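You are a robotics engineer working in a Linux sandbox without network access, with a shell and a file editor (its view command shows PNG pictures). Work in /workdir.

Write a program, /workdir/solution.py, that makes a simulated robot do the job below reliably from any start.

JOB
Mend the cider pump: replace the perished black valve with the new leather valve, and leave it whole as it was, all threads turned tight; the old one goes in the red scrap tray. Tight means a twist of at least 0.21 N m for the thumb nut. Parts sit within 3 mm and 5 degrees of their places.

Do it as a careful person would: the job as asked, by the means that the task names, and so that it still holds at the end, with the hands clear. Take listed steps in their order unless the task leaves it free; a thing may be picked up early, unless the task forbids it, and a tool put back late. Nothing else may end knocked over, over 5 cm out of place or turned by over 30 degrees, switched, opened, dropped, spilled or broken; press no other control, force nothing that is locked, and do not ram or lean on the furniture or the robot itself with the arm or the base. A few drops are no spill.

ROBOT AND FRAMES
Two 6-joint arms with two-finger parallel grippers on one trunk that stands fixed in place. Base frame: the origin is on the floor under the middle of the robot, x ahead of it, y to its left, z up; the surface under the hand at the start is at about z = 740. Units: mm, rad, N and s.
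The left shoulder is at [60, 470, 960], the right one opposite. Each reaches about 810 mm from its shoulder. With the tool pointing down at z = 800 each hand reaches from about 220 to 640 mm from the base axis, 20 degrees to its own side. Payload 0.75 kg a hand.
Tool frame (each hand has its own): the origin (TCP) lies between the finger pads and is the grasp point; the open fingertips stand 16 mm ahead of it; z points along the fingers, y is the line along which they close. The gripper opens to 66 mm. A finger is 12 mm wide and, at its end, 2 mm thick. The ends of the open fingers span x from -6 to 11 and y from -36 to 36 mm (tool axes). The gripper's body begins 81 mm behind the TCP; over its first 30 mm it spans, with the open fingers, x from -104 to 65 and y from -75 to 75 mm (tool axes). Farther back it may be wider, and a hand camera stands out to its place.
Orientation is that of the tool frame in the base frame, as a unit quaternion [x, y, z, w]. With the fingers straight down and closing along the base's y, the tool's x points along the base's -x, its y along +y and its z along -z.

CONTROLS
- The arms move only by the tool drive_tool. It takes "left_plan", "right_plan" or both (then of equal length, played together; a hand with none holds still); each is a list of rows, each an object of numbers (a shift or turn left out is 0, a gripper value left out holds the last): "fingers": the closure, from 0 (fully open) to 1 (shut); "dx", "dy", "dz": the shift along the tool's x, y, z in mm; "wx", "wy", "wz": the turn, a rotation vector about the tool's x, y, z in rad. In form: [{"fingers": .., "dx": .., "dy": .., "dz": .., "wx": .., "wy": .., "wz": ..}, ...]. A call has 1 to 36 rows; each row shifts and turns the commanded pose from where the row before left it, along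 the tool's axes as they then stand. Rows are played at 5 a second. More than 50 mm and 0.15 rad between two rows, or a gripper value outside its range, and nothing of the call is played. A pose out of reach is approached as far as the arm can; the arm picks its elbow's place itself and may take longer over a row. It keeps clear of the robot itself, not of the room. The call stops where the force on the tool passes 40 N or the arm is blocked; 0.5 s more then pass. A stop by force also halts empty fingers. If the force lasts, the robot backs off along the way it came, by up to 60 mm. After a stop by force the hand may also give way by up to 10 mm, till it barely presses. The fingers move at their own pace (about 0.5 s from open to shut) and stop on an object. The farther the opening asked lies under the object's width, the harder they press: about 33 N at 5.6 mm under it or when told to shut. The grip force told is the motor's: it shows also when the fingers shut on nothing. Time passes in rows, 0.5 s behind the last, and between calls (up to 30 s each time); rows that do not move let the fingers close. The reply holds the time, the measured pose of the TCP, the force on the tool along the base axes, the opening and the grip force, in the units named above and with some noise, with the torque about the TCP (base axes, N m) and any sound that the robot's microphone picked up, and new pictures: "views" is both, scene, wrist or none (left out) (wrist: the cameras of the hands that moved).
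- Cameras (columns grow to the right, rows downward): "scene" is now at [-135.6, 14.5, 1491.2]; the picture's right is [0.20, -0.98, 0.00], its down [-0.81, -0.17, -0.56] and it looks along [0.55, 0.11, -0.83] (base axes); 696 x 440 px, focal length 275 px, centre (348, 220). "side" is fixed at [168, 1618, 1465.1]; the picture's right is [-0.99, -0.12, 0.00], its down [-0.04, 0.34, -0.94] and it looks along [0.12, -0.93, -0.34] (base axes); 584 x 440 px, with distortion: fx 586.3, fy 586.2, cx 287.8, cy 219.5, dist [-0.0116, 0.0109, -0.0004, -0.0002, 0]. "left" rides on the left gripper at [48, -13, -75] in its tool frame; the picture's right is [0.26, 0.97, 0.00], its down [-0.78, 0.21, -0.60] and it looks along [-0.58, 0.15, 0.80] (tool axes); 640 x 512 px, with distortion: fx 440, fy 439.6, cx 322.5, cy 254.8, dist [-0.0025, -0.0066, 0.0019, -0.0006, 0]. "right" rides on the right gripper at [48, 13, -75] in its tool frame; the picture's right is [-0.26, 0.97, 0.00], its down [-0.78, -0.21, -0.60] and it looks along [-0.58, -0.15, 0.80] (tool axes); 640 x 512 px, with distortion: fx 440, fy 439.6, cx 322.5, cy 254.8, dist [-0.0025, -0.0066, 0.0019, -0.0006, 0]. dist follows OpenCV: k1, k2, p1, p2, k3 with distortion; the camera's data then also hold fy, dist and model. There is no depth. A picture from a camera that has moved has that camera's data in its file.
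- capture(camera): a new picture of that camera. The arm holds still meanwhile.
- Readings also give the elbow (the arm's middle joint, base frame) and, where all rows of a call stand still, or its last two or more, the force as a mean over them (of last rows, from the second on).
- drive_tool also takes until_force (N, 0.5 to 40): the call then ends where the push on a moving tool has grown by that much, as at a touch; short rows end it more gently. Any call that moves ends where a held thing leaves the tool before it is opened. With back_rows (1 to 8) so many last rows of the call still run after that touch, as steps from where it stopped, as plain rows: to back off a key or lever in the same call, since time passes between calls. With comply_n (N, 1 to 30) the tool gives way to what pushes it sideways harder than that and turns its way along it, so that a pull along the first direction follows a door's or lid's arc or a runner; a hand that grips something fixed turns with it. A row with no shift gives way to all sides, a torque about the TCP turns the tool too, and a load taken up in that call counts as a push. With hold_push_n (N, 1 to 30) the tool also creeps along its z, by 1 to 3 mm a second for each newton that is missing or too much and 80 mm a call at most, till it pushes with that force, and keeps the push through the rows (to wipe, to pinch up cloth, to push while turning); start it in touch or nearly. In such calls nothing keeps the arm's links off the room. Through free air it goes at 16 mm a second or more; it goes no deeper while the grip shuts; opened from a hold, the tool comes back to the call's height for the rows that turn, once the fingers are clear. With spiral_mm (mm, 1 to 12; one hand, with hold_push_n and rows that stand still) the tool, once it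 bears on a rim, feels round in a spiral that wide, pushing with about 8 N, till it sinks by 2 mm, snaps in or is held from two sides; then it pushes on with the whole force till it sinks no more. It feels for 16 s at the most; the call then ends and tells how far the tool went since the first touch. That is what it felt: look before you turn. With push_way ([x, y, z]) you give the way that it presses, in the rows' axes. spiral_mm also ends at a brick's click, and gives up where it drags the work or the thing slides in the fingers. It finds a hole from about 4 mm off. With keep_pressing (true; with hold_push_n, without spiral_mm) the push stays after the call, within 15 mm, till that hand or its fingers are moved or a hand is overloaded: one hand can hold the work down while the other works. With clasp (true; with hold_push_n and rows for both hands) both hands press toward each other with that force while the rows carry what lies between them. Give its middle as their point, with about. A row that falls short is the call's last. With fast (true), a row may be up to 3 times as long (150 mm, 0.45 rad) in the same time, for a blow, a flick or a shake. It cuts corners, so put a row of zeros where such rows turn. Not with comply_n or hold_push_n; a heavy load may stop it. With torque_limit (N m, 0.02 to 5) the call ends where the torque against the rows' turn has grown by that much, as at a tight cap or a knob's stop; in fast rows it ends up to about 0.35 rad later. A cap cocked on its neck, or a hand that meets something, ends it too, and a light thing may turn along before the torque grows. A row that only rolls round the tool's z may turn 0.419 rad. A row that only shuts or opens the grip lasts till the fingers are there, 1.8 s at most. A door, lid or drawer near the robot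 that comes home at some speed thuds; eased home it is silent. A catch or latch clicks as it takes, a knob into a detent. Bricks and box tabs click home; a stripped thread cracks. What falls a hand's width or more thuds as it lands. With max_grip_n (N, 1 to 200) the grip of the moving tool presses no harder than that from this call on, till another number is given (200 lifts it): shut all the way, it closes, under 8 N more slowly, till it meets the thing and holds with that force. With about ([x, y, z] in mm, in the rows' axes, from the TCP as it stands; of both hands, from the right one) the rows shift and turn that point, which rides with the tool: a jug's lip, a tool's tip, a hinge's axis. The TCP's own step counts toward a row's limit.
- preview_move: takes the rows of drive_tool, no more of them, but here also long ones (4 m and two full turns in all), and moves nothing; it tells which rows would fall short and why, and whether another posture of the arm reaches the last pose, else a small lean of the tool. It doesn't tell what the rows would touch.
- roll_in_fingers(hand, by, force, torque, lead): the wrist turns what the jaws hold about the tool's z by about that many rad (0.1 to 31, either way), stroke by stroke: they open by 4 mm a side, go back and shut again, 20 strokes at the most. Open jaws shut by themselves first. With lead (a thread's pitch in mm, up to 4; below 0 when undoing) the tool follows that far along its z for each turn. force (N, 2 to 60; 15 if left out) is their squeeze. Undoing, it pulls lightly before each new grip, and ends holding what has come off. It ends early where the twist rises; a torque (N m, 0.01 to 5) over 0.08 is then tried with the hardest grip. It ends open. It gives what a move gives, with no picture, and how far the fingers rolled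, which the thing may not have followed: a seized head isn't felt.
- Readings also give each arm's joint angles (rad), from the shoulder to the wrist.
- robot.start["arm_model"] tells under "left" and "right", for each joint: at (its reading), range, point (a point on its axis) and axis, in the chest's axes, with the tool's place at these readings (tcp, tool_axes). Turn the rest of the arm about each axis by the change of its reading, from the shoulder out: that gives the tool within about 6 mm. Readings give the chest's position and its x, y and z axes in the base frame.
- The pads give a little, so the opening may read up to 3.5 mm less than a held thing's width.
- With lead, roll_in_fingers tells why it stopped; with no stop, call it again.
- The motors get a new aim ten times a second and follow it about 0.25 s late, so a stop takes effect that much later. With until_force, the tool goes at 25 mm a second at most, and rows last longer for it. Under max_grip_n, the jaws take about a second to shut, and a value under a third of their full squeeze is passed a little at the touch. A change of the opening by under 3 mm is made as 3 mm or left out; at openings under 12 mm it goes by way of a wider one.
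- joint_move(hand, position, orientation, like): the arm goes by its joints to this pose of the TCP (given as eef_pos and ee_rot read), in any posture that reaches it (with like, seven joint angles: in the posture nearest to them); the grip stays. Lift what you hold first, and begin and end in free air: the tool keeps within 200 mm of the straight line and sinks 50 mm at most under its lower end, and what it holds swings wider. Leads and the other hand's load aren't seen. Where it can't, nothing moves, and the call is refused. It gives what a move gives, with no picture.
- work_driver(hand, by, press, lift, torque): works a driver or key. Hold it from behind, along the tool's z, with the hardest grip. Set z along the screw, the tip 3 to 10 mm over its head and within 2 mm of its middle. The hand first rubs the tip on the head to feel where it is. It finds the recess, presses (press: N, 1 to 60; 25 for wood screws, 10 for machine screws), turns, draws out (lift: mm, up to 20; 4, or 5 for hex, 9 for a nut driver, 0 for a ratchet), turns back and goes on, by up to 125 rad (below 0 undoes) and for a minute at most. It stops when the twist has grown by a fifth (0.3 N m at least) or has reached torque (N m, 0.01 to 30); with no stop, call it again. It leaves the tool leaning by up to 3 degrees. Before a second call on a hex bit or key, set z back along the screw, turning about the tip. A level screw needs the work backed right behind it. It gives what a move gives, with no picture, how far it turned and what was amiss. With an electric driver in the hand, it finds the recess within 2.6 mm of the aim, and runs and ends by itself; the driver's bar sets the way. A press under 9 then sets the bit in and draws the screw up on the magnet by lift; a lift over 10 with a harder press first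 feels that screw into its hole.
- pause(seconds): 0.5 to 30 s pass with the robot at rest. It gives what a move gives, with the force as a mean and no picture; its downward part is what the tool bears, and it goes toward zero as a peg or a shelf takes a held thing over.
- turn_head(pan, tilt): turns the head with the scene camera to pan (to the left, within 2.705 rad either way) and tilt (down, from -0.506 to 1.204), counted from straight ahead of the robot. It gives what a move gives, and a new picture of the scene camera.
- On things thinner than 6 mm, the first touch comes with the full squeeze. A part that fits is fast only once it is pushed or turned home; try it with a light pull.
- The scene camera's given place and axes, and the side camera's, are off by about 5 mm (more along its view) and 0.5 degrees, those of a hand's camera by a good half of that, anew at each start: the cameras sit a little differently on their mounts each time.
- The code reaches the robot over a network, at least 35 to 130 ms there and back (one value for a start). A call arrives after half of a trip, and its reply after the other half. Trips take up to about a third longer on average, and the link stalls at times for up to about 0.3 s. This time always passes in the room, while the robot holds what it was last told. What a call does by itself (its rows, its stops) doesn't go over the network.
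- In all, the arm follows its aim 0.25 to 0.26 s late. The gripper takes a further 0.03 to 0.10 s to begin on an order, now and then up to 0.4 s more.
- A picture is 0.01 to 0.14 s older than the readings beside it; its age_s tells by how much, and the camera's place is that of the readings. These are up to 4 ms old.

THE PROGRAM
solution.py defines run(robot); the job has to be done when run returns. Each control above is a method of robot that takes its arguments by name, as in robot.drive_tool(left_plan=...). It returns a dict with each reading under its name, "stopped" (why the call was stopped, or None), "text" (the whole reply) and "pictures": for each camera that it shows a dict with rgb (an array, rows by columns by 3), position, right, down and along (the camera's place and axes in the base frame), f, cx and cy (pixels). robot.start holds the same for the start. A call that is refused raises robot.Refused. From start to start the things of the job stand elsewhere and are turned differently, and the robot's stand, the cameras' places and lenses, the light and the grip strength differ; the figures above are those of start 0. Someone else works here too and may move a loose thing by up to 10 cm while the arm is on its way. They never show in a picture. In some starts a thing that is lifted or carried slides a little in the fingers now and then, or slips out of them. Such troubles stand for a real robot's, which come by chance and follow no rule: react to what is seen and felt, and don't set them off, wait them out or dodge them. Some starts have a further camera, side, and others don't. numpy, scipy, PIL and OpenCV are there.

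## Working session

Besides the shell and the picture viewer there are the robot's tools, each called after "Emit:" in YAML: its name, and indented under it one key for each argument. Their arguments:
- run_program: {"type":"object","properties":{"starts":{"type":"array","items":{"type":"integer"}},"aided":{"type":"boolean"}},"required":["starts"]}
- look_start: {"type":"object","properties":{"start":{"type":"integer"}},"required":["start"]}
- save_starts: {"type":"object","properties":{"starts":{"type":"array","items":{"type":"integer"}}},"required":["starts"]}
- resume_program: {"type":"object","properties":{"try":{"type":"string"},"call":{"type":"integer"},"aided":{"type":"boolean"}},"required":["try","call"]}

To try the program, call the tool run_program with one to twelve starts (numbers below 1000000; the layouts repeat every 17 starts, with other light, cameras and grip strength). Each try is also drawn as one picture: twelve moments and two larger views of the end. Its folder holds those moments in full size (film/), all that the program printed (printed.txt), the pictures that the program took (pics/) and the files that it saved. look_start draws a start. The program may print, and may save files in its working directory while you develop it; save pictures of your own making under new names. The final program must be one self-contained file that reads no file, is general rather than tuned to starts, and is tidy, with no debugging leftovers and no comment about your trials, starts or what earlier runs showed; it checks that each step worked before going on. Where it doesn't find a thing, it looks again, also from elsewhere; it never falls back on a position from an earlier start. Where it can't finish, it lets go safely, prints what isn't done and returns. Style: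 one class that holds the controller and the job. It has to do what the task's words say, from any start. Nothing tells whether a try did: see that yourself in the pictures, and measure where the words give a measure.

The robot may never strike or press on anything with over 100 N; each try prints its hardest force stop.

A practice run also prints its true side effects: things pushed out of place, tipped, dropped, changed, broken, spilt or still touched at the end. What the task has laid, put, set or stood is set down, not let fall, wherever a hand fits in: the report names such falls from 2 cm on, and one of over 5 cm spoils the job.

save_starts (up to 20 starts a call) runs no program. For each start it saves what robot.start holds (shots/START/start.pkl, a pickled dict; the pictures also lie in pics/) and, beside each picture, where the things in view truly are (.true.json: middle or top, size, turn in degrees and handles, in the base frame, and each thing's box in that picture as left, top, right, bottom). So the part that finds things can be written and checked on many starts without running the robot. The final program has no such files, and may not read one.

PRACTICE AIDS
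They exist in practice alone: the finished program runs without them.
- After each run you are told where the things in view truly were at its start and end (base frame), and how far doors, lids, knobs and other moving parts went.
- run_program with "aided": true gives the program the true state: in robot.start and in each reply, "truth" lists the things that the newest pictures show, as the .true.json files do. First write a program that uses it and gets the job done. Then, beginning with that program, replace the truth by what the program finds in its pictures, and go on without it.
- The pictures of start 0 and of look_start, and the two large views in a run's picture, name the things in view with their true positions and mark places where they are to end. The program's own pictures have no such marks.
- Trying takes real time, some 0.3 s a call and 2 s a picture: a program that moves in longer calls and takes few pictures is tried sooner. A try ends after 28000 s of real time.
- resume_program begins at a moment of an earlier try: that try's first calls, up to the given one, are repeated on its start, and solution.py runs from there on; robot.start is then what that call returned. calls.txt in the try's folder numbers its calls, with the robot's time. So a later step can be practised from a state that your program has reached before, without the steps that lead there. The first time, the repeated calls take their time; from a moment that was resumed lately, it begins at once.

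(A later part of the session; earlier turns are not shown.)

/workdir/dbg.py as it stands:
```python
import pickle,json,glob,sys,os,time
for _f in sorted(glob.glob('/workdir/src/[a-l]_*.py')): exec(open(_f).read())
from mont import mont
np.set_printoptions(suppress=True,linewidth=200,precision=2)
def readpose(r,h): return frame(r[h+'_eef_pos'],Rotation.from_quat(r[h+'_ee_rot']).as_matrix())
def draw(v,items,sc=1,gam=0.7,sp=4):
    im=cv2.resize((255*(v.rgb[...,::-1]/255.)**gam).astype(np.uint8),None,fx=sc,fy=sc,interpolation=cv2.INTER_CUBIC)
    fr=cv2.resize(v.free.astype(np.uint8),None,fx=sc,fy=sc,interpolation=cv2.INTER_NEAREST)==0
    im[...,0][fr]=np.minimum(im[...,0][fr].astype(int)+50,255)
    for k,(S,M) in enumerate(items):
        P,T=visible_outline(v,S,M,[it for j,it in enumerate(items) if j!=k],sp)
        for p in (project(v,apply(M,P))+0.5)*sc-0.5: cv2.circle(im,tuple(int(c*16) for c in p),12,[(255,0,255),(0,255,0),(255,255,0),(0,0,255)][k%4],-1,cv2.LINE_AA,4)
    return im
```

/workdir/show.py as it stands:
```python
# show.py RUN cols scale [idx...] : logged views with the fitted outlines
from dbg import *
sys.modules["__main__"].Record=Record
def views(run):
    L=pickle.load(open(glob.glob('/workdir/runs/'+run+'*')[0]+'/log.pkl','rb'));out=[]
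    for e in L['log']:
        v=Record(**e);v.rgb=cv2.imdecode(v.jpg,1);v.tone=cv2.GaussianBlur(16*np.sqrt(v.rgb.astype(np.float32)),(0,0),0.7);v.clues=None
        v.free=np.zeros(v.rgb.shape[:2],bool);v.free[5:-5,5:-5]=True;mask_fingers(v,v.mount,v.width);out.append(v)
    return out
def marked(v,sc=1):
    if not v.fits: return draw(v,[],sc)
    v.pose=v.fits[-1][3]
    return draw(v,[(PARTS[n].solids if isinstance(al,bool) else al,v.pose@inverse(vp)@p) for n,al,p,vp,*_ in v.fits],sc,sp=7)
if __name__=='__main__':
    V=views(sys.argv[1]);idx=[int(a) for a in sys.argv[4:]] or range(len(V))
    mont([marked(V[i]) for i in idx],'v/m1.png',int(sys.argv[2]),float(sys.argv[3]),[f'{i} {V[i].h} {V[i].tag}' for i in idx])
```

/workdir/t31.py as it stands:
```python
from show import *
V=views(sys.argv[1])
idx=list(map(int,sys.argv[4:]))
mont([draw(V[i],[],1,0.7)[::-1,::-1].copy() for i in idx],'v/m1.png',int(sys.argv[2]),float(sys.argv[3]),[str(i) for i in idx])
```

Emit:
run_program:
  starts: [18,20,22,24,25,26,30,33]
  aided: true

```text
start 18: the program ran to its end; ended at 1029 s after 720 calls; force stops 0; side effects: none; picture: runs/041_start18/film.png
truly, at the start (base frame, mm): cider pump foot middle [463.0, 55.0, 822.0], turned -62.0 degrees; new leather valve middle [503.0, 322.0, 753.0], turned -91.0 degrees; copper barrel middle [463.0, 55.0, 836.0], turned -62.0 degrees; pump plunger middle [463.0, 55.0, 875.0], turned -62.0 degrees; pump head middle [447.0, 46.0, 899.0], turned -62.0 degrees; thumb nut middle [435.0, 106.0, 905.0], turned -62.0 degrees; thumb nut middle [490.0, 4.0, 905.0], turned -62.0 degrees; plunger grip middle [463.0, 55.0, 946.0], turned -62.0 degrees; red scrap tray top [518.0, -224.0, 744.0], turned -88.0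 degrees; white spares dish middle [503.0, 322.0, 746.0], turned -91.0 degrees; red scrap tray middle [518.0, -224.0, 752.0], turned -88.0 degrees
truly, at the end (base frame, mm): cider pump foot middle [465.0, 56.0, 822.0], turned -61.0 degrees; new leather valve middle [503.0, 322.0, 753.0], turned -91.0 degrees; copper barrel middle [465.0, 56.0, 836.0], turned -62.0 degrees; pump plunger middle [276.0, 447.0, 802.0], turned -80.0 degrees; pump head middle [258.0, 444.0, 779.0], turned -81.0 degrees; thumb nut middle [411.0, 204.0, 749.0], turned -177.0 degrees; thumb nut middle [441.0, -118.0, 749.0], turned 67.0 degrees; plunger grip middle [276.0, 447.0, 873.0], turned -79.0 degrees; red scrap tray top [518.0, -224.0, 744.0], turned -88.0 degrees; white spares dish middle [503.0, 322.0, 746.0], turned -91.0 degrees; red scrap tray middle [518.0, -224.0, 752.0], turned -88.0 degrees
t1029 #655 t887 RECOVER barrel ['lution.py", line 1481, in lift', '.py", line 1163, in check_hold'] | #664 t904 RECOVER guard ['on.py", line 1442, in approach', 'ution.py", line 1147, in sight'] | Stopped, as I cannot find the guard. Not done: take out the valve guard; lay the old valve in the scrap tray;  | steps done: 5

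start 20: the program ran to its end; ended at 1447 s after 1008 calls; force stops 0; side effects: none; picture: runs/041_start20/film.png
truly, at the start (base frame, mm): cider pump foot middle [403.0, -72.0, 822.0], turned -61.0 degrees; new leather valve middle [453.0, 282.0, 753.0], turned -88.0 degrees; copper barrel middle [403.0, -72.0, 836.0], turned -61.0 degrees; pump plunger middle [403.0, -73.0, 875.0], turned -61.0 degrees; pump head middle [387.0, -81.0, 899.0], turned -60.0 degrees; thumb nut middle [374.0, -22.0, 905.0], turned -60.0 degrees; thumb nut middle [432.0, -123.0, 905.0], turned -61.0 degrees; plunger grip middle [403.0, -73.0, 946.0], turned -61.0 degrees; red scrap tray top [457.0, -309.0, 744.0], turned -90.0 degrees; red scrap tray middle [457.0, -309.0, 752.0], turned -90.0 degrees
truly, at the end (base frame, mm): cider pump foot middle [403.0, -73.0, 822.0], turned -61.0 degrees; new leather valve middle [404.0, -71.0, 791.0], turned 114.0 degrees; copper barrel middle [402.0, -72.0, 836.0], turned -56.0 degrees; pump plunger middle [403.0, -73.0, 875.0], turned -58.0 degrees; pump head middle [387.0, -82.0, 899.0], turned -61.0 degrees; thumb nut middle [291.0, -201.0, 749.0], turned 130.0 degrees; thumb nut middle [451.0, -441.0, 749.0], turned 42.0 degrees; plunger grip middle [403.0, -73.0, 946.0], turned -57.0 degrees; perished black valve middle [458.0, -310.0, 753.0], turned -132.0 degrees; red scrap tray top [458.0, -309.0, 744.0], turned -90.0 degrees; red scrap tray middle [458.0, -309.0, 752.0], turned -90.0 degrees; white spares dish middle [453.0, 282.0, 746.0], turned -88.0 degrees
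t1447 #609 t921 RECOVER foot ['ion.py", line 1519, in release', 'ution.py", line 1147, in sight'] | #677 t1010 RECOVER foot ['ion.py", line 1519, in release', 'ution.py", line 1147, in sight'] | #747 t1101 RECOVER foot ['ion.py", line 1519, in release', 'ution.py", line 1147, in sight'] | #813 t1187 RECOVER foot ['ion.py", line 1519, in release', 'ution.py", line 1147, in sight'] | #877 t1269 RECOVER foot ['ion.py", line 1519, in release', 'ution.py", line 1147, in sight'] | #940 t1353 RECOVER foot ['ion.py", line 1519, in release', 'ution.py", line 1147, in sight'] | #1004 t1437 RECOVER foot ['ion.py", line 1519, in release', 'ution.py", line 1147, in sight'] | Stopped, as dev limit. Not done: put back the plunger with the head; start the second nut on its rod; start th | steps done: 10

start 22: the program ran to its end; ended at 1382 s after 845 calls; force stops 0; side effects: none; picture: runs/041_start22/film.png
truly, at the start (base frame, mm): cider pump foot middle [375.0, 69.0, 822.0], turned -59.0 degrees; new leather valve middle [405.0, 363.0, 753.0], turned -94.0 degrees; copper barrel middle [375.0, 69.0, 836.0], turned -59.0 degrees; pump plunger middle [375.0, 69.0, 875.0], turned -59.0 degrees; pump head middle [359.0, 60.0, 899.0], turned -59.0 degrees; thumb nut middle [345.0, 119.0, 905.0], turned -59.0 degrees; thumb nut middle [405.0, 19.0, 905.0], turned -59.0 degrees; plunger grip middle [375.0, 69.0, 946.0], turned -59.0 degrees; red scrap tray top [439.0, -249.0, 744.0], turned -77.0 degrees; red scrap tray middle [439.0, -249.0, 752.0], turned -77.0 degrees; white spares dish middle [405.0, 363.0, 746.0], turned -94.0 degrees
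truly, at the end (base frame, mm): cider pump foot middle [367.0, 70.0, 822.0], turned -63.0 degrees; new leather valve middle [367.0, 70.0, 791.0], turned -143.0 degrees; copper barrel middle [367.0, 70.0, 836.0], turned -56.0 degrees; pump head middle [351.0, 63.0, 901.0], turned -63.0 degrees; thumb nut middle [341.0, 122.0, 903.0], turned -48.0 degrees; thumb nut middle [394.0, 19.0, 911.0], turned 117.0 degrees; plunger grip middle [367.0, 72.0, 946.0], turned 105.0 degrees; perished black valve middle [444.0, -233.0, 753.0], turned -133.0 degrees; red scrap tray top [440.0, -249.0, 744.0], turned -77.0 degrees; white spares dish middle [405.0, 363.0, 746.0], turned -94.0 degrees; red scrap tray middle [440.0, -249.0, 752.0], turned -77.0 degrees; striped shirt middle [572.0, 646.0, 770.0], its own corners (two of the hem, then the upper outer ends) [[583.0, 614.0, 749.0], [590.0, 640.0, 741.0], [658.0, 704.0, 741.0], [472.0, 619.0, 742.0]], the middle of its top edge [555.0, 689.0, 742.0], 21% lying open
t1382 #130 t237 RECOVER foot ['on.py", line 1442, in approach', 'ution.py", line 1137, in sight'] | #775 t1210 RECOVER foot ['ution.py", line 1882, in clamp', 'ution.py", line 1462, in clamp'] | Stopped, as I cannot find the foot. Not done: tighten the second nut | steps done: 14

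start 24: the program ran to its end; ended at 859 s after 524 calls; force stops 0; side effects: none; picture: runs/041_start24/film.png
truly, at the start (base frame, mm): cider pump foot middle [376.0, 72.0, 822.0], turned -129.0 degrees; new leather valve middle [500.0, 440.0, 753.0], turned -90.0 degrees; copper barrel middle [376.0, 72.0, 836.0], turned -129.0 degrees; pump plunger middle [376.0, 72.0, 875.0], turned -129.0 degrees; pump head middle [362.0, 83.0, 899.0], turned -129.0 degrees; thumb nut middle [412.0, 117.0, 905.0], turned -129.0 degrees; thumb nut middle [340.0, 27.0, 905.0], turned -129.0 degrees; plunger grip middle [376.0, 72.0, 946.0], turned -129.0 degrees; red scrap tray top [559.0, -157.0, 744.0], turned -91.0 degrees; red scrap tray middle [559.0, -157.0, 752.0], turned -91.0 degrees
truly, at the end (base frame, mm): cider pump foot middle [377.0, 73.0, 822.0], turned -129.0 degrees; new leather valve middle [377.0, 72.0, 791.0], turned 171.0 degrees; valve guard middle [377.0, 73.0, 799.0], turned -128.0 degrees; copper barrel middle [648.0, 273.0, 767.0], turned -165.0 degrees; pump plunger middle [281.0, 283.0, 802.0], turned -92.0 degrees; pump head middle [263.0, 284.0, 779.0], turned -91.0 degrees; thumb nut middle [464.0, 179.0, 753.0], turned 104.0 degrees; thumb nut middle [383.0, -151.0, 749.0], turned 56.0 degrees; plunger grip middle [281.0, 283.0, 873.0], turned -93.0 degrees; perished black valve middle [519.0, -144.0, 753.0], turned -165.0 degrees; red scrap tray top [549.0, -156.0, 744.0], turned -91.0 degrees; white spares dish middle [500.0, 440.0, 746.0], turned -90.0 degrees
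truly, parts that move: brown carton left bottom flap turns from 90 (shut) to 0 (open) degrees: 0 at the start, 0 to 0 on the way, 0 at the end; brown carton front bottom flap turns from 90 (shut) to 0 (open) degrees: 0 at the start, 0 to 0 on the way, 0 at the end
t859 #359 t577 RECOVER new valve ['on.py", line 1442, in approach', 'ution.py", line 1147, in sight'] | #474 t748 RECOVER barrel ['ution.py", line 1882, in clamp', 'ution.py", line 1462, in clamp'] | Stopped, as I cannot find the barrel. Not done: put back the barrel; put back the plunger with the head; start | steps done: 9

start 25: the program ran to its end; ended at 990 s after 691 calls; force stops 0; side effects: none; picture: runs/041_start25/film.png
truly, at the start (base frame, mm): cider pump foot middle [413.0, 61.0, 822.0], turned -77.0 degrees; new leather valve middle [500.0, 333.0, 753.0], turned -93.0 degrees; copper barrel middle [413.0, 61.0, 836.0], turned -77.0 degrees; pump plunger middle [413.0, 61.0, 875.0], turned -77.0 degrees; pump head middle [395.0, 57.0, 899.0], turned -77.0 degrees; thumb nut middle [399.0, 117.0, 905.0], turned -77.0 degrees; thumb nut middle [426.0, 4.0, 905.0], turned -77.0 degrees; plunger grip middle [413.0, 61.0, 946.0], turned -77.0 degrees; red scrap tray top [588.0, -258.0, 744.0], turned -75.0 degrees
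truly, at the end (base frame, mm): cider pump foot middle [413.0, 61.0, 822.0], turned -77.0 degrees; new leather valve middle [414.0, 60.0, 791.0], turned -136.0 degrees; copper barrel middle [414.0, 60.0, 836.0], turned 152.0 degrees; pump plunger middle [413.0, 61.0, 875.0], turned -78.0 degrees; pump head middle [395.0, 56.0, 908.0], turned -77.0 degrees; thumb nut middle [411.0, 234.0, 749.0], turned 126.0 degrees; thumb nut middle [315.0, 236.0, 749.0], turned 105.0 degrees; plunger grip middle [413.0, 61.0, 946.0], turned -78.0 degrees; perished black valve middle [586.0, -271.0, 753.0], turned -130.0 degrees; red scrap tray top [588.0, -258.0, 744.0], turned -75.0 degrees; white spares dish middle [500.0, 333.0, 746.0], turned -93.0 degrees; red scrap tray middle [588.0, -258.0, 752.0], turned -75.0 degrees
t990 Stopped, as I find no place to pass the second nut across. Not done: start the second nut on its rod; start th | steps done: 11

start 26: the program ran to its end; ended at 1197 s after 770 calls; force stops 0; side effects: none; picture: runs/041_start26/film.png
truly, at the start (base frame, mm): cider pump foot middle [377.0, 117.0, 822.0], turned -83.0 degrees; new leather valve middle [450.0, 490.0, 753.0], turned -90.0 degrees; copper barrel middle [377.0, 117.0, 836.0], turned -83.0 degrees; pump plunger middle [377.0, 117.0, 875.0], turned -83.0 degrees; pump head middle [359.0, 115.0, 899.0], turned -83.0 degrees; thumb nut middle [371.0, 174.0, 905.0], turned -83.0 degrees; thumb nut middle [384.0, 59.0, 905.0], turned -83.0 degrees; plunger grip middle [377.0, 117.0, 946.0], turned -83.0 degrees; red scrap tray top [514.0, -104.0, 744.0], turned -76.0 degrees; red scrap tray middle [514.0, -104.0, 752.0], turned -76.0 degrees; white spares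 dish middle [450.0, 490.0, 746.0], turned -90.0 degrees
truly, at the end (base frame, mm): cider pump foot middle [376.0, 116.0, 822.0], turned -84.0 degrees; new leather valve middle [376.0, 115.0, 791.0], turned -25.0 degrees; copper barrel middle [377.0, 116.0, 836.0], turned -85.0 degrees; pump plunger middle [376.0, 117.0, 875.0], turned -89.0 degrees; pump head middle [359.0, 115.0, 899.0], turned -84.0 degrees; thumb nut middle [445.0, 323.0, 749.0], turned 155.0 degrees; thumb nut middle [381.0, 282.0, 749.0], turned 136.0 degrees; plunger grip middle [376.0, 117.0, 946.0], turned -89.0 degrees; perished black valve middle [517.0, -96.0, 753.0], turned -122.0 degrees; red scrap tray top [514.0, -104.0, 744.0], turned -76.0 degrees; white spares dish middle [450.0, 490.0, 746.0], turned -90.0 degrees
t1197 #574 t903 RECOVER foot ['ion.py", line 1519, in release', 'ution.py", line 1147, in sight'] | #585 t928 RECOVER foot ['on.py", line 1442, in approach', 'ution.py", line 1147, in sight'] | #651 t1015 RECOVER foot ['ion.py", line 1519, in release', 'ution.py", line 1147, in sight'] | #662 t1040 RECOVER foot ['on.py", line 1442, in approach', 'ution.py", line 1147, in sight'] | #671 t1059 RECOVER foot ['on.py", line 1442, in approach', 'ution.py", line 1147, in sight'] | #680 t1079 RECOVER foot ['on.py", line 1442, in approach', 'ution.py", line 1147, in sight'] | #766 t1186 RECOVER foot ['ion.py", line 1519, in release', 'ution.py", line 1147, in sight'] | Stopped, as dev limit. Not done: put back the plunger with the head; start the second nut on its rod; start th | steps done: 10

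start 30: the program ran to its end; ended at 1220 s after 810 calls; force stops 0; side effects: none; picture: runs/041_start30/film.png
truly, at the start (base frame, mm): cider pump foot middle [419.0, -34.0, 822.0], turned -44.0 degrees; new leather valve middle [453.0, 219.0, 753.0], turned -93.0 degrees; copper barrel middle [419.0, -34.0, 836.0], turned -44.0 degrees; pump head middle [406.0, -47.0, 899.0], turned -44.0 degrees; thumb nut middle [377.0, 6.0, 905.0], turned -44.0 degrees; thumb nut middle [461.0, -74.0, 905.0], turned -44.0 degrees; plunger grip middle [419.0, -34.0, 946.0], turned -44.0 degrees; red scrap tray top [502.0, -371.0, 744.0], turned -98.0 degrees; white spares dish middle [453.0, 219.0, 746.0], turned -93.0 degrees; red scrap tray middle [502.0, -371.0, 752.0], turned -98.0 degrees
truly, at the end (base frame, mm): cider pump foot middle [428.0, -36.0, 822.0], turned -42.0 degrees; new leather valve middle [428.0, -37.0, 791.0], turned -117.0 degrees; copper barrel middle [428.0, -37.0, 836.0], turned -42.0 degrees; pump plunger middle [428.0, -36.0, 876.0], turned -88.0 degrees; pump head middle [415.0, -49.0, 901.0], turned -42.0 degrees; thumb nut middle [385.0, 3.0, 903.0], turned -27.0 degrees; thumb nut middle [471.0, -75.0, 911.0], turned -86.0 degrees; plunger grip middle [427.0, -35.0, 946.0], turned -88.0 degrees; perished black valve middle [502.0, -371.0, 753.0], turned -51.0 degrees; red scrap tray top [502.0, -371.0, 744.0], turned -98.0 degrees; red scrap tray middle [502.0, -371.0, 752.0], turned -98.0 degrees; white spares dish middle [453.0, 219.0, 746.0], turned -93.0 degrees; striped shirt middle [621.0, 496.0, 770.0], its own corners (two of the hem, then the upper outer ends) [[633.0, 464.0, 749.0], [640.0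, 490.0, 741.0], [708.0, 554.0, 741.0], [522.0, 469.0, 742.0]], the middle of its top edge [605.0, 540.0, 742.0], 21% lying open
t1220 #782 t1178 RECOVER foot ['ion.py", line 1750, in tighten', 'ution.py", line 1668, in twist'] | Stopped, as a pose is out of the reach of the right arm. Not done: tighten the second nut | steps done: 14

start 33: the program ran to its end; ended at 1354 s after 837 calls; force stops 0; side effects: none; picture: runs/041_start33/film.png
truly, at the start (base frame, mm): cider pump foot middle [309.0, 69.0, 822.0], turned -130.0 degrees; new leather valve middle [450.0, 390.0, 753.0], turned -90.0 degrees; copper barrel middle [309.0, 69.0, 836.0], turned -130.0 degrees; pump plunger middle [309.0, 69.0, 875.0], turned -130.0 degrees; pump head middle [295.0, 81.0, 899.0], turned -130.0 degrees; thumb nut middle [346.0, 113.0, 905.0], turned -130.0 degrees; thumb nut middle [272.0, 24.0, 905.0], turned -130.0 degrees; plunger grip middle [309.0, 69.0, 946.0], turned -130.0 degrees; red scrap tray top [512.0, -206.0, 744.0], turned -94.0 degrees; white spares dish middle [450.0, 390.0, 746.0], turned -90.0 degrees; red scrap tray middle [512.0, -206.0, 752.0], turned -94.0 degrees
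truly, at the end (base frame, mm): cider pump foot middle [306.0, 73.0, 822.0], turned -131.0 degrees; new leather valve middle [307.0, 72.0, 791.0], turned -170.0 degrees; copper barrel middle [306.0, 73.0, 836.0], turned 85.0 degrees; pump plunger middle [306.0, 74.0, 876.0], turned -133.0 degrees; pump head middle [293.0, 86.0, 900.0], turned -131.0 degrees; thumb nut middle [344.0, 117.0, 903.0], turned -165.0 degrees; thumb nut middle [268.0, 30.0, 911.0], turned -91.0 degrees; plunger grip middle [306.0, 74.0, 946.0], turned -133.0 degrees; perished black valve middle [507.0, -206.0, 753.0], turned -174.0 degrees; red scrap tray top [512.0, -206.0, 744.0], turned -94.0 degrees; white spares dish middle [450.0, 390.0, 746.0], turned -90.0 degrees; red scrap tray middle [512.0, -206.0, 752.0], turned -94.0 degrees
t1354 #230 t414 RECOVER foot ['tion.py", line 1900, in follow', 'tion.py", line 1355, in follow'] | steps done: 15
```

```bash
cd /workdir; sed -n '/STEP 10/,$p' runs/041_start33/dev.txt | cut -c1-150
```

```text
  #519 t854 === STEP 10 plunger
  #519 t854 take plunger right lean 1.25 merit 0.95 to [313.4  64.5 813. ]
  #521 t861 went left [ 300.  380. 1060.] off [-2.4  0.9 -0.2] 4s
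  #524 t869 went right [ 303.7 -440.9  895.4] off [ 0.5 -0.5  0.4] 8s
  #525 t869 v76 plunger ok q0.82 c1.00 n87 d [-0.8 -1.6 -1.6] tilt 0.3 err [-3.5  0.4  0.6] true [282.0, -395.0, 802.0] yaw -97 tilt 0
  #526 t871 settle x0 [-0.7  0.1 -0.1] [-0.1  0.4  0. ]
  #527 t871 v77 plunger ok q0.83 c1.00 n99 d [-0.2 -1.6  0.1] tilt 0.1 err [-3.5 -1.   0.6] true [282.0, -395.0, 802.0] yaw -97 tilt 0
  #528 t873 settle x0 [-0.7  0.2  0.1] [-0.  -0.2  0.2]
  #530 t875 clamp right plunger 34.0 33.8
  #532 t877 slide to 22 x2: 21.0 aside [-0.1 -0.3 -0.1] [1.  0.1] F [1.9, 0.4, -11.3]
  #533 t877 v78 plunger ok q0.86 c1.00 n86 d [-0.4  0.  -0.2] tilt 0.4 err [-4.1  0.3 -0.6] true [282.0, -396.0, 824.0] yaw -97 tilt 0
  #535 t886 went right [ 312.4   58.6 1052.8] off [0.1 1.3 0. ] 8s
  #536 t886 v79 plunger ok q0.75 c1.00 n86 d [ 1.  -1.   0.4] tilt 1.3 err [ 1.1 -2.3  1. ] true [308.0, 73.0, 975.0] yaw -132 tilt 1
  #537 t892 went left [374.4 181.6 978.4] off [-0.6  1.  -0.5] 6s
  #538 t892 v80 foot ok q0.87 c0.75 n464 d [ 0.1  0.5 -2. ] tilt 0.2 
  #538 t892 v80 plunger ok q0.79 c0.59 n375 d [-0.6  3.6  0.1] tilt 0.3 err [0.7 0.7 0.6] true [309.0, 73.0, 976.0] yaw -132 tilt 1
  #540 t898 went left [ 167.1  145.8 1002.6] off [ 0.4 -2.1 -0.2] 6s
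  #541 t898 v81 foot ok q0.88 c0.78 n549 d [ 0.6 -0.6  0.5] tilt 0.1 
  #541 t898 v81 plunger ok q0.83 c0.62 n403 d [-0.   0.1 -0.1] tilt 0.4 err [0.7 0.1 0.5] true [309.0, 74.0, 976.0] yaw -132 tilt 1
  #541 t898 gate plunger (68, 60, 52, 'foot')
  #544 t902 slide to 70 x3: 70.2 aside [ 1.6 -0.1  0.4] [ 0.1 -0.9] F [-0.6, -2.4, -2.8]
  #550 t909 settle x6 [-0.9 -0.6 -2. ] [ 1.7  0.7 -0.1]
  #555 t914 slide to 52 x5: 50.2 aside [1.9 0.1 0.2] [-0.  -0.5] F [-1.7, -4.2, -4.0]
  #556 t914 v82 foot ok q0.88 c0.85 n481 d [-0.5 -0.  -0.6] tilt 0.2 
  #556 t914 v82 head ok q0.73 c0.60 n271 d [-0.1 -1.  -0.6] tilt 2.5 err [ 0.7  0.3 -0.4] true [294.0, 81.0, 901.0] yaw -130 tilt 2
  #556 t914 rise 52.6
  #570 t930 slide to -2 x14: 1.1 aside [ 0.2  0.2 -0.2] [-1. -3.] F [-2.6, -3.9, 5.1]
  #574 t934 v83 foot ok q0.76 c0.74 n746 d [ 0.5 -0.4 -0.2] tilt 0.3 
  #574 t934 v83 plunger ok q0.96 c1.00 n41 d [-0.2 -3.6  0.2] tilt 0.0 err [ 0.8  0.4 -0.3] true [308.0, 69.0, 876.0] yaw -130 tilt 0
Done: put back the plunger with the head
  #574 t934 === STEP 11 second nut
  #574 t934 turning True left span 1.1 lean 0.00
  #574 t934 turning True right span 1.1 lean 0.00
  #574 t934 take second nut right lean 0.00 merit 1.02 to [275.9  20.2 903. ]
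  #576 t941 went left [ 300.  380. 1060.] off [ 2.   2.3 -1.3] 3s
  #577 t945 went right [ 350.5 -201.2  792. ] off [ 0.4 -1.8 -1.5] 4s
  #578 t945 v84 second nut ok q0.73 c0.75 n102 d [-2.5 11.   1.3] tilt 0.3 err [-2.3  1.3  1.3] true [345.0, -186.0, 749.0] yaw 61 tilt 0
  #579 t947 settle x0 [ 0.8 -0.6  0.5] [-0.1  0.1 -0. ]
  #580 t947 v85 second nut ok q0.76 c0.75 n118 d [-1.1  0.1 -2.6] tilt 0.9 err [-3.6  1.4 -1.3] true [345.0, -186.0, 749.0] yaw 61 tilt 0
  #583 t951 settle x2 [ 0.7  0.3 -0.4] [-0.  0.  0.]
  #585 t953 clamp right second nut 26.6 33.0
  #587 t955 slide to 22 x2: 22.9 aside [ 0.  -0.1 -0. ] [0.7 1.1] F [3.0, 2.1, -4.9]
  #588 t955 v86 second nut ok q0.81 c0.81 n88 d [ 0.3 -0.   0.4] tilt 0.8 err [-2.7  0.9 -0.9] true [343.0, -188.0, 772.0] yaw 62 tilt 0
  #590 t960 went right [275.9  21.4 943.2] off [-1.2  0.4 -1.7] 5s
  #591 t960 v87 second nut ok q0.87 c0.83 n88 d [-0.1 -1.1  2.1] tilt 0.2 err [ 0.1 -0.   0.4] true [269.0, 25.0, 932.0] yaw -1 tilt 1
  #592 t960 v88 foot ok q0.70 c0.66 n440 d [-0.2 -0.2  0. ] tilt 0.3 
  #592 t960 v88 second nut ok q0.88 c0.83 n88 d [ 0.  -0.2 -0.1] tilt 0.8 err [ 0.1 -0.6  0. ] true [269.0, 25.0, 932.0] yaw -1 tilt 1
  #594 t964 settle x1 [-0.2  0.3  0.8] [0.3 0.2 0.2]
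  #598 t968 slide to -5 x4: -0.2 aside [-0.   0.4  0.1] [-0.4 -0.6] F [1.4, 2.9, 12.0]
  #601 t973 pull False 0.1 25.0
Done: start the second nut on its rod
  #603 t975 === STEP 12 first nut
  #603 t975 turning True left span 1.1 lean 0.00
  #603 t975 take first nut left lean 0.00 merit 1.04 to [350.8 109.  903. ]
  #605 t982 went right [ 300. -380. 1060.] off [ 0.3  0.1 -1. ] 4s
  #606 t987 went left [446.1 199.4 789.7] off [-0.6  1.2  0.3] 4s
  #607 t987 v89 first nut ok q0.80 c0.91 n107 d [ 3.4  2.1 -0.2] tilt 0.6 err [ 2.2 -1.1 -2.5] true [442.0, 208.0, 749.0] yaw 104 tilt 0
  #608 t988 settle x0 [ 1.   0.6 -0.3] [-0.2 -0.1  0.2]
  #609 t988 v90 first nut ok q0.79 c0.88 n119 d [-0.8  0.8  1.8] tilt 0.5 err [ 1.4 -0.4 -0.7] true [442.0, 208.0, 749.0] yaw 104 tilt 0
  #611 t992 settle x1 [ 0.1 -0.5 -0.5] [-0.3  0.4  0. ]
  #613 t994 clamp left first nut 25.0 32.6
  #615 t996 slide to 22 x2: 22.1 aside [0.3 0.2 0.2] [-0.4  1.3] F [6.3, -4.2, -5.2]
  #616 t996 v91 first nut ok q0.75 c0.88 n80 d [0.3 0.4 0.6] tilt 0.7 err [ 2.  -0.3  0.1] true [442.0, 207.0, 771.0] yaw 104 tilt 0
  #618 t1001 went left [350.6 109.  942.7] off [-2.2 -0.6 -0.1] 5s
  #619 t1001 v92 first nut ok q0.93 c0.80 n80 d [ 0.2 -0.4 -0.6] tilt 0.4 err [ 1.5 -0.7 -1.7] true [342.0, 114.0, 933.0] yaw 105 tilt 0
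  #620 t1001 v93 foot ok q0.80 c0.64 n462 d [ 0.4 -0.4  1.5] tilt 0.3 
  #620 t1001 v93 first nut ok q0.94 c0.81 n80 d [ 0.  -0.2 -0.2] tilt 0.6 err [ 1.1 -1.3 -1.9] true [342.0, 114.0, 932.0] yaw 105 tilt 0
  #622 t1004 settle x1 [0.1 0.  0. ] [-0.3  0.2 -0.1]
  #627 t1010 slide to -5 x5: -2.8 aside [-0.4 -0.1 -0.1] [-0.4  1.3] F [1.0, -1.3, 7.5]
  #630 t1015 pull False -0.1 25.0
Done: start the first nut on its rod
  #632 t1017 === STEP 13 first nut
  #632 t1017 turning False left span 1.3 lean 0.00
  #634 t1022 went left [350.9 108.9 955. ] off [-0.2  0.7  1.1] 4s
  #635 t1022 v94 foot ok q0.81 c0.62 n503 d [ 0.3  0.1 -1.2] tilt 0.1 
  #636 t1024 settle x0 [-0.2  0.4 -0.1] [-0.1  0.1 -0.2]
  #637 t1024 v95 foot ok q0.80 c0.60 n492 d [0.  0.  0.3] tilt 0.0 
  #639 t1026 settle x1 [ 0.8 -0.   0.1] [-0.  -0.  -0.1]
  #641 t1028 clamp left first nut 27.0 32.9
  #656 t1057 v96 foot ok q0.75 c0.63 n550 d [-1.2  1.2 -0. ] tilt 0.1 
  #658 t1062 settle x1 [ 0.3  0.4 -0. ] [0.1 0.3 0. ]
  #660 t1064 clamp left first nut 26.6 32.6
  #675 t1092 v97 foot ok q0.75 c0.63 n553 d [-0.1 -0.1  0.1] tilt 0.3 
  #676 t1096 settle x0 [-0.1 -0.6  0.3] [-0.   0.1 -0.2]
  #678 t1098 clamp left first nut 25.9 32.5
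  #693 t1126 v98 foot ok q0.76 c0.60 n562 d [ 0.2 -0.1 -0.2] tilt 0.1 
  #695 t1131 settle x1 [-0.4  0.2 -0.2] [ 0.1  0.1 -0. ]
  #697 t1133 clamp left first nut 27.0 32.7
  #712 t1160 v99 foot ok q0.79 c0.62 n575 d [ 0.1 -0.2  0.2] tilt 0.1 
  #718 t1170 settle x5 [0.3 0.4 0.4] [-0.1  0.4  0.2]
  #720 t1172 clamp left first nut 26.6 32.7
  #729 STOP stopped in row 4 (left hand): the torque grew by the amount asked; the commanded pose is now the measured one
  #731 t1191 v100 foot ok q0.77 c0.72 n546 d [0.1 1.  0.8] tilt 0.2 
  #736 t1198 settle x4 [-0.8 -0.3 -0. ] [ 0.2  0.1 -0. ]
  #738 t1200 clamp left first nut 25.0 32.5
  #741 t1203 wring 0.41 x4 25.0
Done: tighten the first nut
  #744 t1206 === STEP 14 second nut
  #744 t1206 turning False right span 1.2 lean 0.00
  #746 t1212 went left [ 300.  380. 1060.] off [-0.3  0.5 -1.4] 4s
  #747 t1216 went right [276.2  21.3 955. ] off [-2.  -0.  -0.8] 4s
  #748 t1216 v101 foot ok q0.64 c0.68 n485 d [-0.6  0.4  0.9] tilt 0.9 
  #749 t1217 settle x0 [-0.4 -0.5  0.1] [ 0.1 -0.1 -0.4]
  #750 t1217 v102 foot ok q0.64 c0.70 n505 d [-1.5 -1.8  0.5] tilt 0.9 
  #756 t1224 settle x5 [0.1 0.6 0.6] [ 0.3 -0.2 -0. ]
  #758 t1226 clamp right second nut 27.0 33.3
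  #773 t1252 v103 foot ok q0.65 c0.65 n460 d [-1.7  1.  -1.3] tilt 0.5 
  #775 t1257 settle x1 [0.1 0.5 0.3] [ 0.4 -0.   0. ]
  #777 t1259 clamp right second nut 26.5 32.8
  #792 t1287 v104 foot ok q0.64 c0.68 n467 d [-0.1  0.2 -0.4] tilt 0.2 
  #796 t1294 settle x3 [0.1 0.4 0.5] [ 0.4 -0.  -0.2]
  #798 t1296 clamp right second nut 26.5 33.4
  #813 t1323 v105 foot ok q0.63 c0.70 n474 d [-0.1 -0.2 -0.3] tilt 0.2 
  #816 t1329 settle x2 [ 0.2 -0.3  1.3] [ 0.3 -0.2 -0.1]
  #818 t1331 clamp right second nut 26.6 33.2
  #819 STOP stopped in row 3 (right hand): the torque grew by the amount asked; the commanded pose is now the measured one
  #821 t1333 v106 foot ok q0.58 c0.71 n549 d [-0.2  1.9  0.8] tilt 0.2 
  #825 t1338 settle x3 [-0.2 -0.6  0.1] [-0.9  0.3  0.1]
  #827 t1341 clamp right second nut 26.8 32.8
  #832 t1345 wring 0.59 x6 25.2
Done: tighten the second nut
  #837 t1354 went right [ 300. -380. 1060.] off [-1.9 -1.1  3.1] 4s
```

```bash
cd /workdir; sed -n '/STEP 1 /,/RECOVER guard/p' runs/041_start18/dev.txt | grep -v "foot ok" | awk '/STEP 2/{f=1} /STEP 3/{f=0} {if(!f || (n++%9==0) || /pull|turning|STOP|Done/) print}' | cut -c1-160
```

```text
  #20 t47 === STEP 1 first nut
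  #20 t47 turning False left span 1.3 lean 0.00
  #22 t53 went right [ 300. -380. 1060.] off [-1.2 -0.1 -0.4] 4s
  #23 t57 went left [441.3  97.3 948. ] off [-0.5 -0.6  0.8] 4s
  #25 t59 settle x0 [-1.3  0.5 -1.3] [ 0.2  0.3 -0. ]
  #28 t62 settle x1 [ 0.1 -0.2  0.4] [-0.1 -0.2 -0.1]
  #30 t64 clamp left first nut 26.8 32.6
  #46 t96 settle x0 [-0.3 -0.1 -0.1] [0. 0. 0.]
  #48 t97 clamp left first nut 26.8 32.5
  #66 t131 settle x2 [-0.1  0.3 -0.1] [ 0.1 -0.  -0. ]
  #68 t132 clamp left first nut 26.8 32.9
  #85 t165 settle x1 [-0.8  0.6 -0.5] [ 0.1 -0.   0.2]
  #87 t166 clamp left first nut 25.1 33.0
  #99 t190 pull True 9.7 27.1
  #101 t192 slide to 20 x2: 20.9 aside [-0.2 -0.4  0.2] [0.3 0.7] F [-3.9, 3.9, -2.5]
  #102 t192 v13 first nut ok q0.94 c0.68 n96 d [-0.2 -0.2 -0.9] tilt 0.9 err [ 1.2  0.3 -1.3] true [437.0, 104.0, 943.0] yaw 155 tilt 1
  #104 t197 went left [415.3 200.2 794.7] off [-0.5  0.5  0.3] 6s
  #105 t197 v14 first nut ok q0.84 c0.64 n96 d [-0.1  0.   0.6] tilt 0.2 err [1.9 1.5 1. ] true [408.0, 207.0, 781.0] yaw -177 tilt 0
  #106 t199 settle x0 [0.4 1.1 0.5] [ 0.1 -0.   0.1]
  #111 t204 slide to -14 x5: 0.7 aside [0.3 0.4 0.2] [-1.2  1.7] F [-6.4, 3.9, 17.9]
  #115 t208 v15 first nut ok q0.84 c0.57 n119 d [ 0.5 -1.3  0.4] tilt 0.4 err [1.2 1.2 0.4] true [411.0, 204.0, 749.0] yaw -177 tilt 0
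Done: take off the first nut
  #115 t208 === STEP 2 second nut
  #115 t208 turning True right span 0.8 lean 0.40
  #139 t242 settle x2 [ 0.5 -0.3 -0.5] [-0.2  0.1  0.1]
  #173 t286 clamp right second nut 27.1 33.0
  #218 t342 settle x8 [ 0.6  0.9 -2.2] [-0.6 -1.6 -0.6]
  #257 t390 clamp right second nut 26.6 33.1
  #299 t444 settle x5 [ 0.2 -0.6 -0.6] [-0.5 -0.2 -0.3]
  #332 t486 clamp right second nut 26.8 32.7
  #366 t530 settle x2 [-0.1 -0.4 -0. ] [-0.3  0.   0.2]
  #398 t570 clamp right second nut 26.2 33.1
  #425 t605 pull False -0.3 27.1
  #430 t612 clamp right second nut 26.8 33.4
  #433 t616 pull False -0.1 26.8
  #443 t627 pull False 1.4 26.2
  #459 t646 pull False -0.2 25.1
  #467 t654 clamp right second nut 25.3 33.3
  #470 t659 pull False -0.2 25.1
  #486 t676 pull False -0.2 25.3
  #502 t695 pull False -0.2 25.1
  #515 t709 clamp right second nut 26.2 32.9
  #518 t713 pull False -0.4 25.3
  #528 t725 pull False -0.4 26.0
  #536 t736 pull False 0.0 26.4
  #541 t742 clamp right second nut 26.8 33.3
  #544 t746 pull False -0.2 26.8
  #560 t764 pull False -0.2 26.8
  #569 t775 pull False -0.1 26.8
  #575 t782 clamp right second nut 26.4 33.0
  #578 t786 pull True 8.4 26.4
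Done: take off the second nut
  #606 t816 === STEP 3 plunger
  #606 t816 take plunger left lean 1.00 merit 0.94 to [285. 440. 740.]
  #608 t824 went right [ 300. -380. 1060.] off [-1.7 -1.2 -2. ] 4s
  #609 t828 went left [456.7  90.9 978. ] off [ 0.1 -0.6  1. ] 4s
  #610 t828 v70 foot BAD q0.84 c0.00 n38 d [-2.  -1.2  0.5] tilt 1.9 
  #610 t828 v70 foot BAD q0.84 c0.00 n38 d [-2.  -1.2  0.5] tilt 1.9 
  #610 t828 v70 plunger ok q0.89 c1.00 n91 d [ 2.9 -0.7  1.3] tilt 0.0 err [ 1.9 -0.7  1.8] true [466.0, 56.0, 875.0] yaw -61 tilt 0
  #611 t830 settle x0 [-0.5  0.  -0.3] [-0.  -0.1  0.2]
  #612 t830 v71 foot BAD q0.91 c0.18 n44 d [-2.5 -1.8  0.4] tilt 1.9 
  #612 t830 v71 foot BAD q0.91 c0.18 n44 d [-2.5 -1.8  0.4] tilt 1.9 
  #612 t830 v71 plunger ok q0.86 c1.00 n105 d [-0.3  0.3 -0.1] tilt 0.1 err [ 1.6 -0.5  1.8] true [466.0, 56.0, 875.0] yaw -61 tilt 0
  #615 t834 settle x2 [ 0.4 -0.8 -0.9] [-0.4 -0.3  0.2]
  #617 t837 clamp left plunger 34.1 32.8
  #628 t848 slide to 100 x11: 100.3 aside [ 0.7  1.4 -0.2] [-0.2 -0.4] F [4.9, -4.7, -8.3]
  #629 t848 v72 plunger ok q0.85 c1.00 n90 d [0.6 0.7 1. ] tilt 2.2 err [ 1.2 -1.3  2. ] true [465.0, 59.0, 976.0] yaw -60 tilt 1
  #631 t856 went left [285.5 443.3 912.9] off [-1.4 -0.6 -1. ] 8s
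  #632 t856 v73 plunger ok q0.90 c1.00 n89 d [-0.1 -0.7  0. ] tilt 0.4 err [ 4.1 -0.8  5.5] true [275.0, 445.0, 828.0] yaw -80 tilt 1
  #633 t858 settle x0 [-0.7 -0.7  0.3] [-0.  -0.1  0.1]
  #637 t862 slide to -14 x4: 5.3 aside [ 1.  -1.2 -0.8] [-0.4  4.2] F [-0.8, 2.6, 13.7]
  #641 t866 v74 plunger ok q0.88 c1.00 n84 d [-1.   5.1  3.8] tilt 0.5 err [ 4.2 -0.5  4.3] true [276.0, 447.0, 802.0] yaw -80 tilt 0
Done: lift out the plunger with the head
  #641 t866 === STEP 4 barrel
  #641 t866 take barrel left lean 0.90 merit 0.87 to [285. 240. 740.]
  #644 t875 went left [455.6  94.4 909.9] off [-0.1 -0.4  1.3] 6s
  #645 t875 v75 barrel ok q0.92 c0.84 n170 d [-0.1  0.2  0.1] tilt 0.0 err [-1.1  0.2  0.1] true [466.0, 56.0, 836.0] yaw -61 tilt 0
  #646 t876 settle x0 [-1.1 -0.4 -0.1] [ 0.1 -0.1  0. ]
  #647 t876 v76 barrel ok q0.95 c0.84 n190 d [ 0.1 -0.  -0. ] tilt 0.1 err [-1.   0.1  0. ] true [466.0, 56.0, 836.0] yaw -61 tilt 0
  #650 t881 settle x2 [ 0.6  0.  -0.4] [ 0.5 -0.4 -0. ]
  #652 t883 clamp left barrel 54.8 32.8
  #654 STOP stopped in row 2 (left hand): the held thing left the tool; the commanded pose is now the measured one
  #655 t887 slide to 42 x3: 66.7 aside [ 3.   2.7 -0.6] [-6.9  6.6] F [4.5, -2.5, -3.2]
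  #655 t887 RECOVER barrel ['lution.py", line 1481, in lift', '.py", line 1163, in check_hold']
  #658 t894 went left [ 290.    67.9 1099.3] off [0.  0.2 0.9] 4s
  #659 t894 v77 barrel ok q0.93 c0.69 n104 d [473.7  50.9 783.3] tilt 0.3 err [ 2.2 -0.3 -2.7] true [465.0, 56.0, 836.0] yaw -62 tilt 0
  #660 t897 went left [374.8  61.9 998.5] off [ 0.7 -2.1  2.2] 4s
  #661 t897 v78 barrel ok q0.91 c0.61 n145 d [-2.5 -0.   2.6] tilt 0.2 err [-0.3 -0.1 -0.1] true [465.0, 56.0, 836.0] yaw -62 tilt 0
Done: lift off the barrel
  #661 t897 === STEP 5 guard
  #661 t897 take guard left lean 0.75 merit 0.61 to [285. 200. 740.]
  #663 t904 went left [438.1  35.7 851.8] off [1.1 0.2 0.6] 3s
  #664 t904 v79 guard BAD q0.00 c1.00 n0 d [0. 0. 0.] tilt 0.0 
  #664 t904 RECOVER guard ['on.py", line 1442, in approach', 'ution.py", line 1147, in sight']
```

```bash
cd /workdir; cat t26.py; python3 t26.py 041_start18 650 657; grep -c . runs/041_start18/printed.txt; python3 t31.py 041_start18 3 0.66 75 76 78
```

```text
from dbg import *
sys.modules['__main__'].Record=Record
L=pickle.load(open(glob.glob('runs/'+sys.argv[1]+'*')[0]+'/log.pkl','rb'))
a,b=int(sys.argv[2]),int(sys.argv[3]);q0=None
for c in L['calls']:
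    if not a<=c['n']<=b: continue
    if q0 is None: q0=c['q'];print(q0)
    print(c['n'],c['h'][0],'dq',((c['q']-q0)*1000).round(0),'e',((c['aim']-c['q'])*1000).round(0),'F',c['F'].round(0),'M',c['M'].round(2),'z%.1f w%.1f'%(c['tool'][2,3],c['w']),'S' if c['stop'] else '')
[ 0.65  0.57  1.66  1.27  0.52 -1.77]
650 l dq [0. 0. 0. 0. 0. 0.] e [  2. -11.   3.   8.  -7.  -9.] F [-0.  1. -1.] M [ 0.    0.05 -0.16] z876.1 w66.0 
651 l dq [ 0. -0. -1. -1. -1.  4.] e [  2. -11.   3.   5.  -4.  -9.] F [ 2. -1. -1.] M [-0.02  0.07 -0.18] z876.3 w66.0 
652 l dq [-1.  0. -0.  5. -0. -2.] e [  3. -11.   3.  -1.  -5.  -4.] F [ 2. -2.  0.] M [ 0.07  0.11 -0.17] z876.5 w54.8 
653 l dq [ -1. -21.   3. -10.   3.  17.] e [  2. -41.  -8. -10.   4.  10.] F [  4.  -2. -11.] M [-0.02 -0.06  0.14] z886.8 w54.8 
654 l dq [ -1. -60.  -2. -47.  18.  63.] e [0. 0. 0. 0. 0. 0.] F [-3.  2. -1.] M [-0.03 -0.09  0.12] z908.0 w0.0 S
655 l dq [   0. -119.  -10.  -84.   14.  119.] e [ -1. -17.  -7. -11.   4.  11.] F [ 4. -2. -3.] M [-0.05  0.09 -0.13] z942.7 w0.0 
656 l dq [ -37. -238.   76.  -99.   47.  116.] e [ -4. -15.   2.  -3.   6.  -0.] F [ 6. -4. -3.] M [ 0.   -0.06  0.15] z974.6 w0.0 
657 l dq [ -38. -238.   76.  -98.   51.  108.] e [ -3. -15.   2.  -5.   2.   7.] F [ 3. -5. -2.] M [ 0.06 -0.12  0.09] z974.9 w66.0 
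1
```

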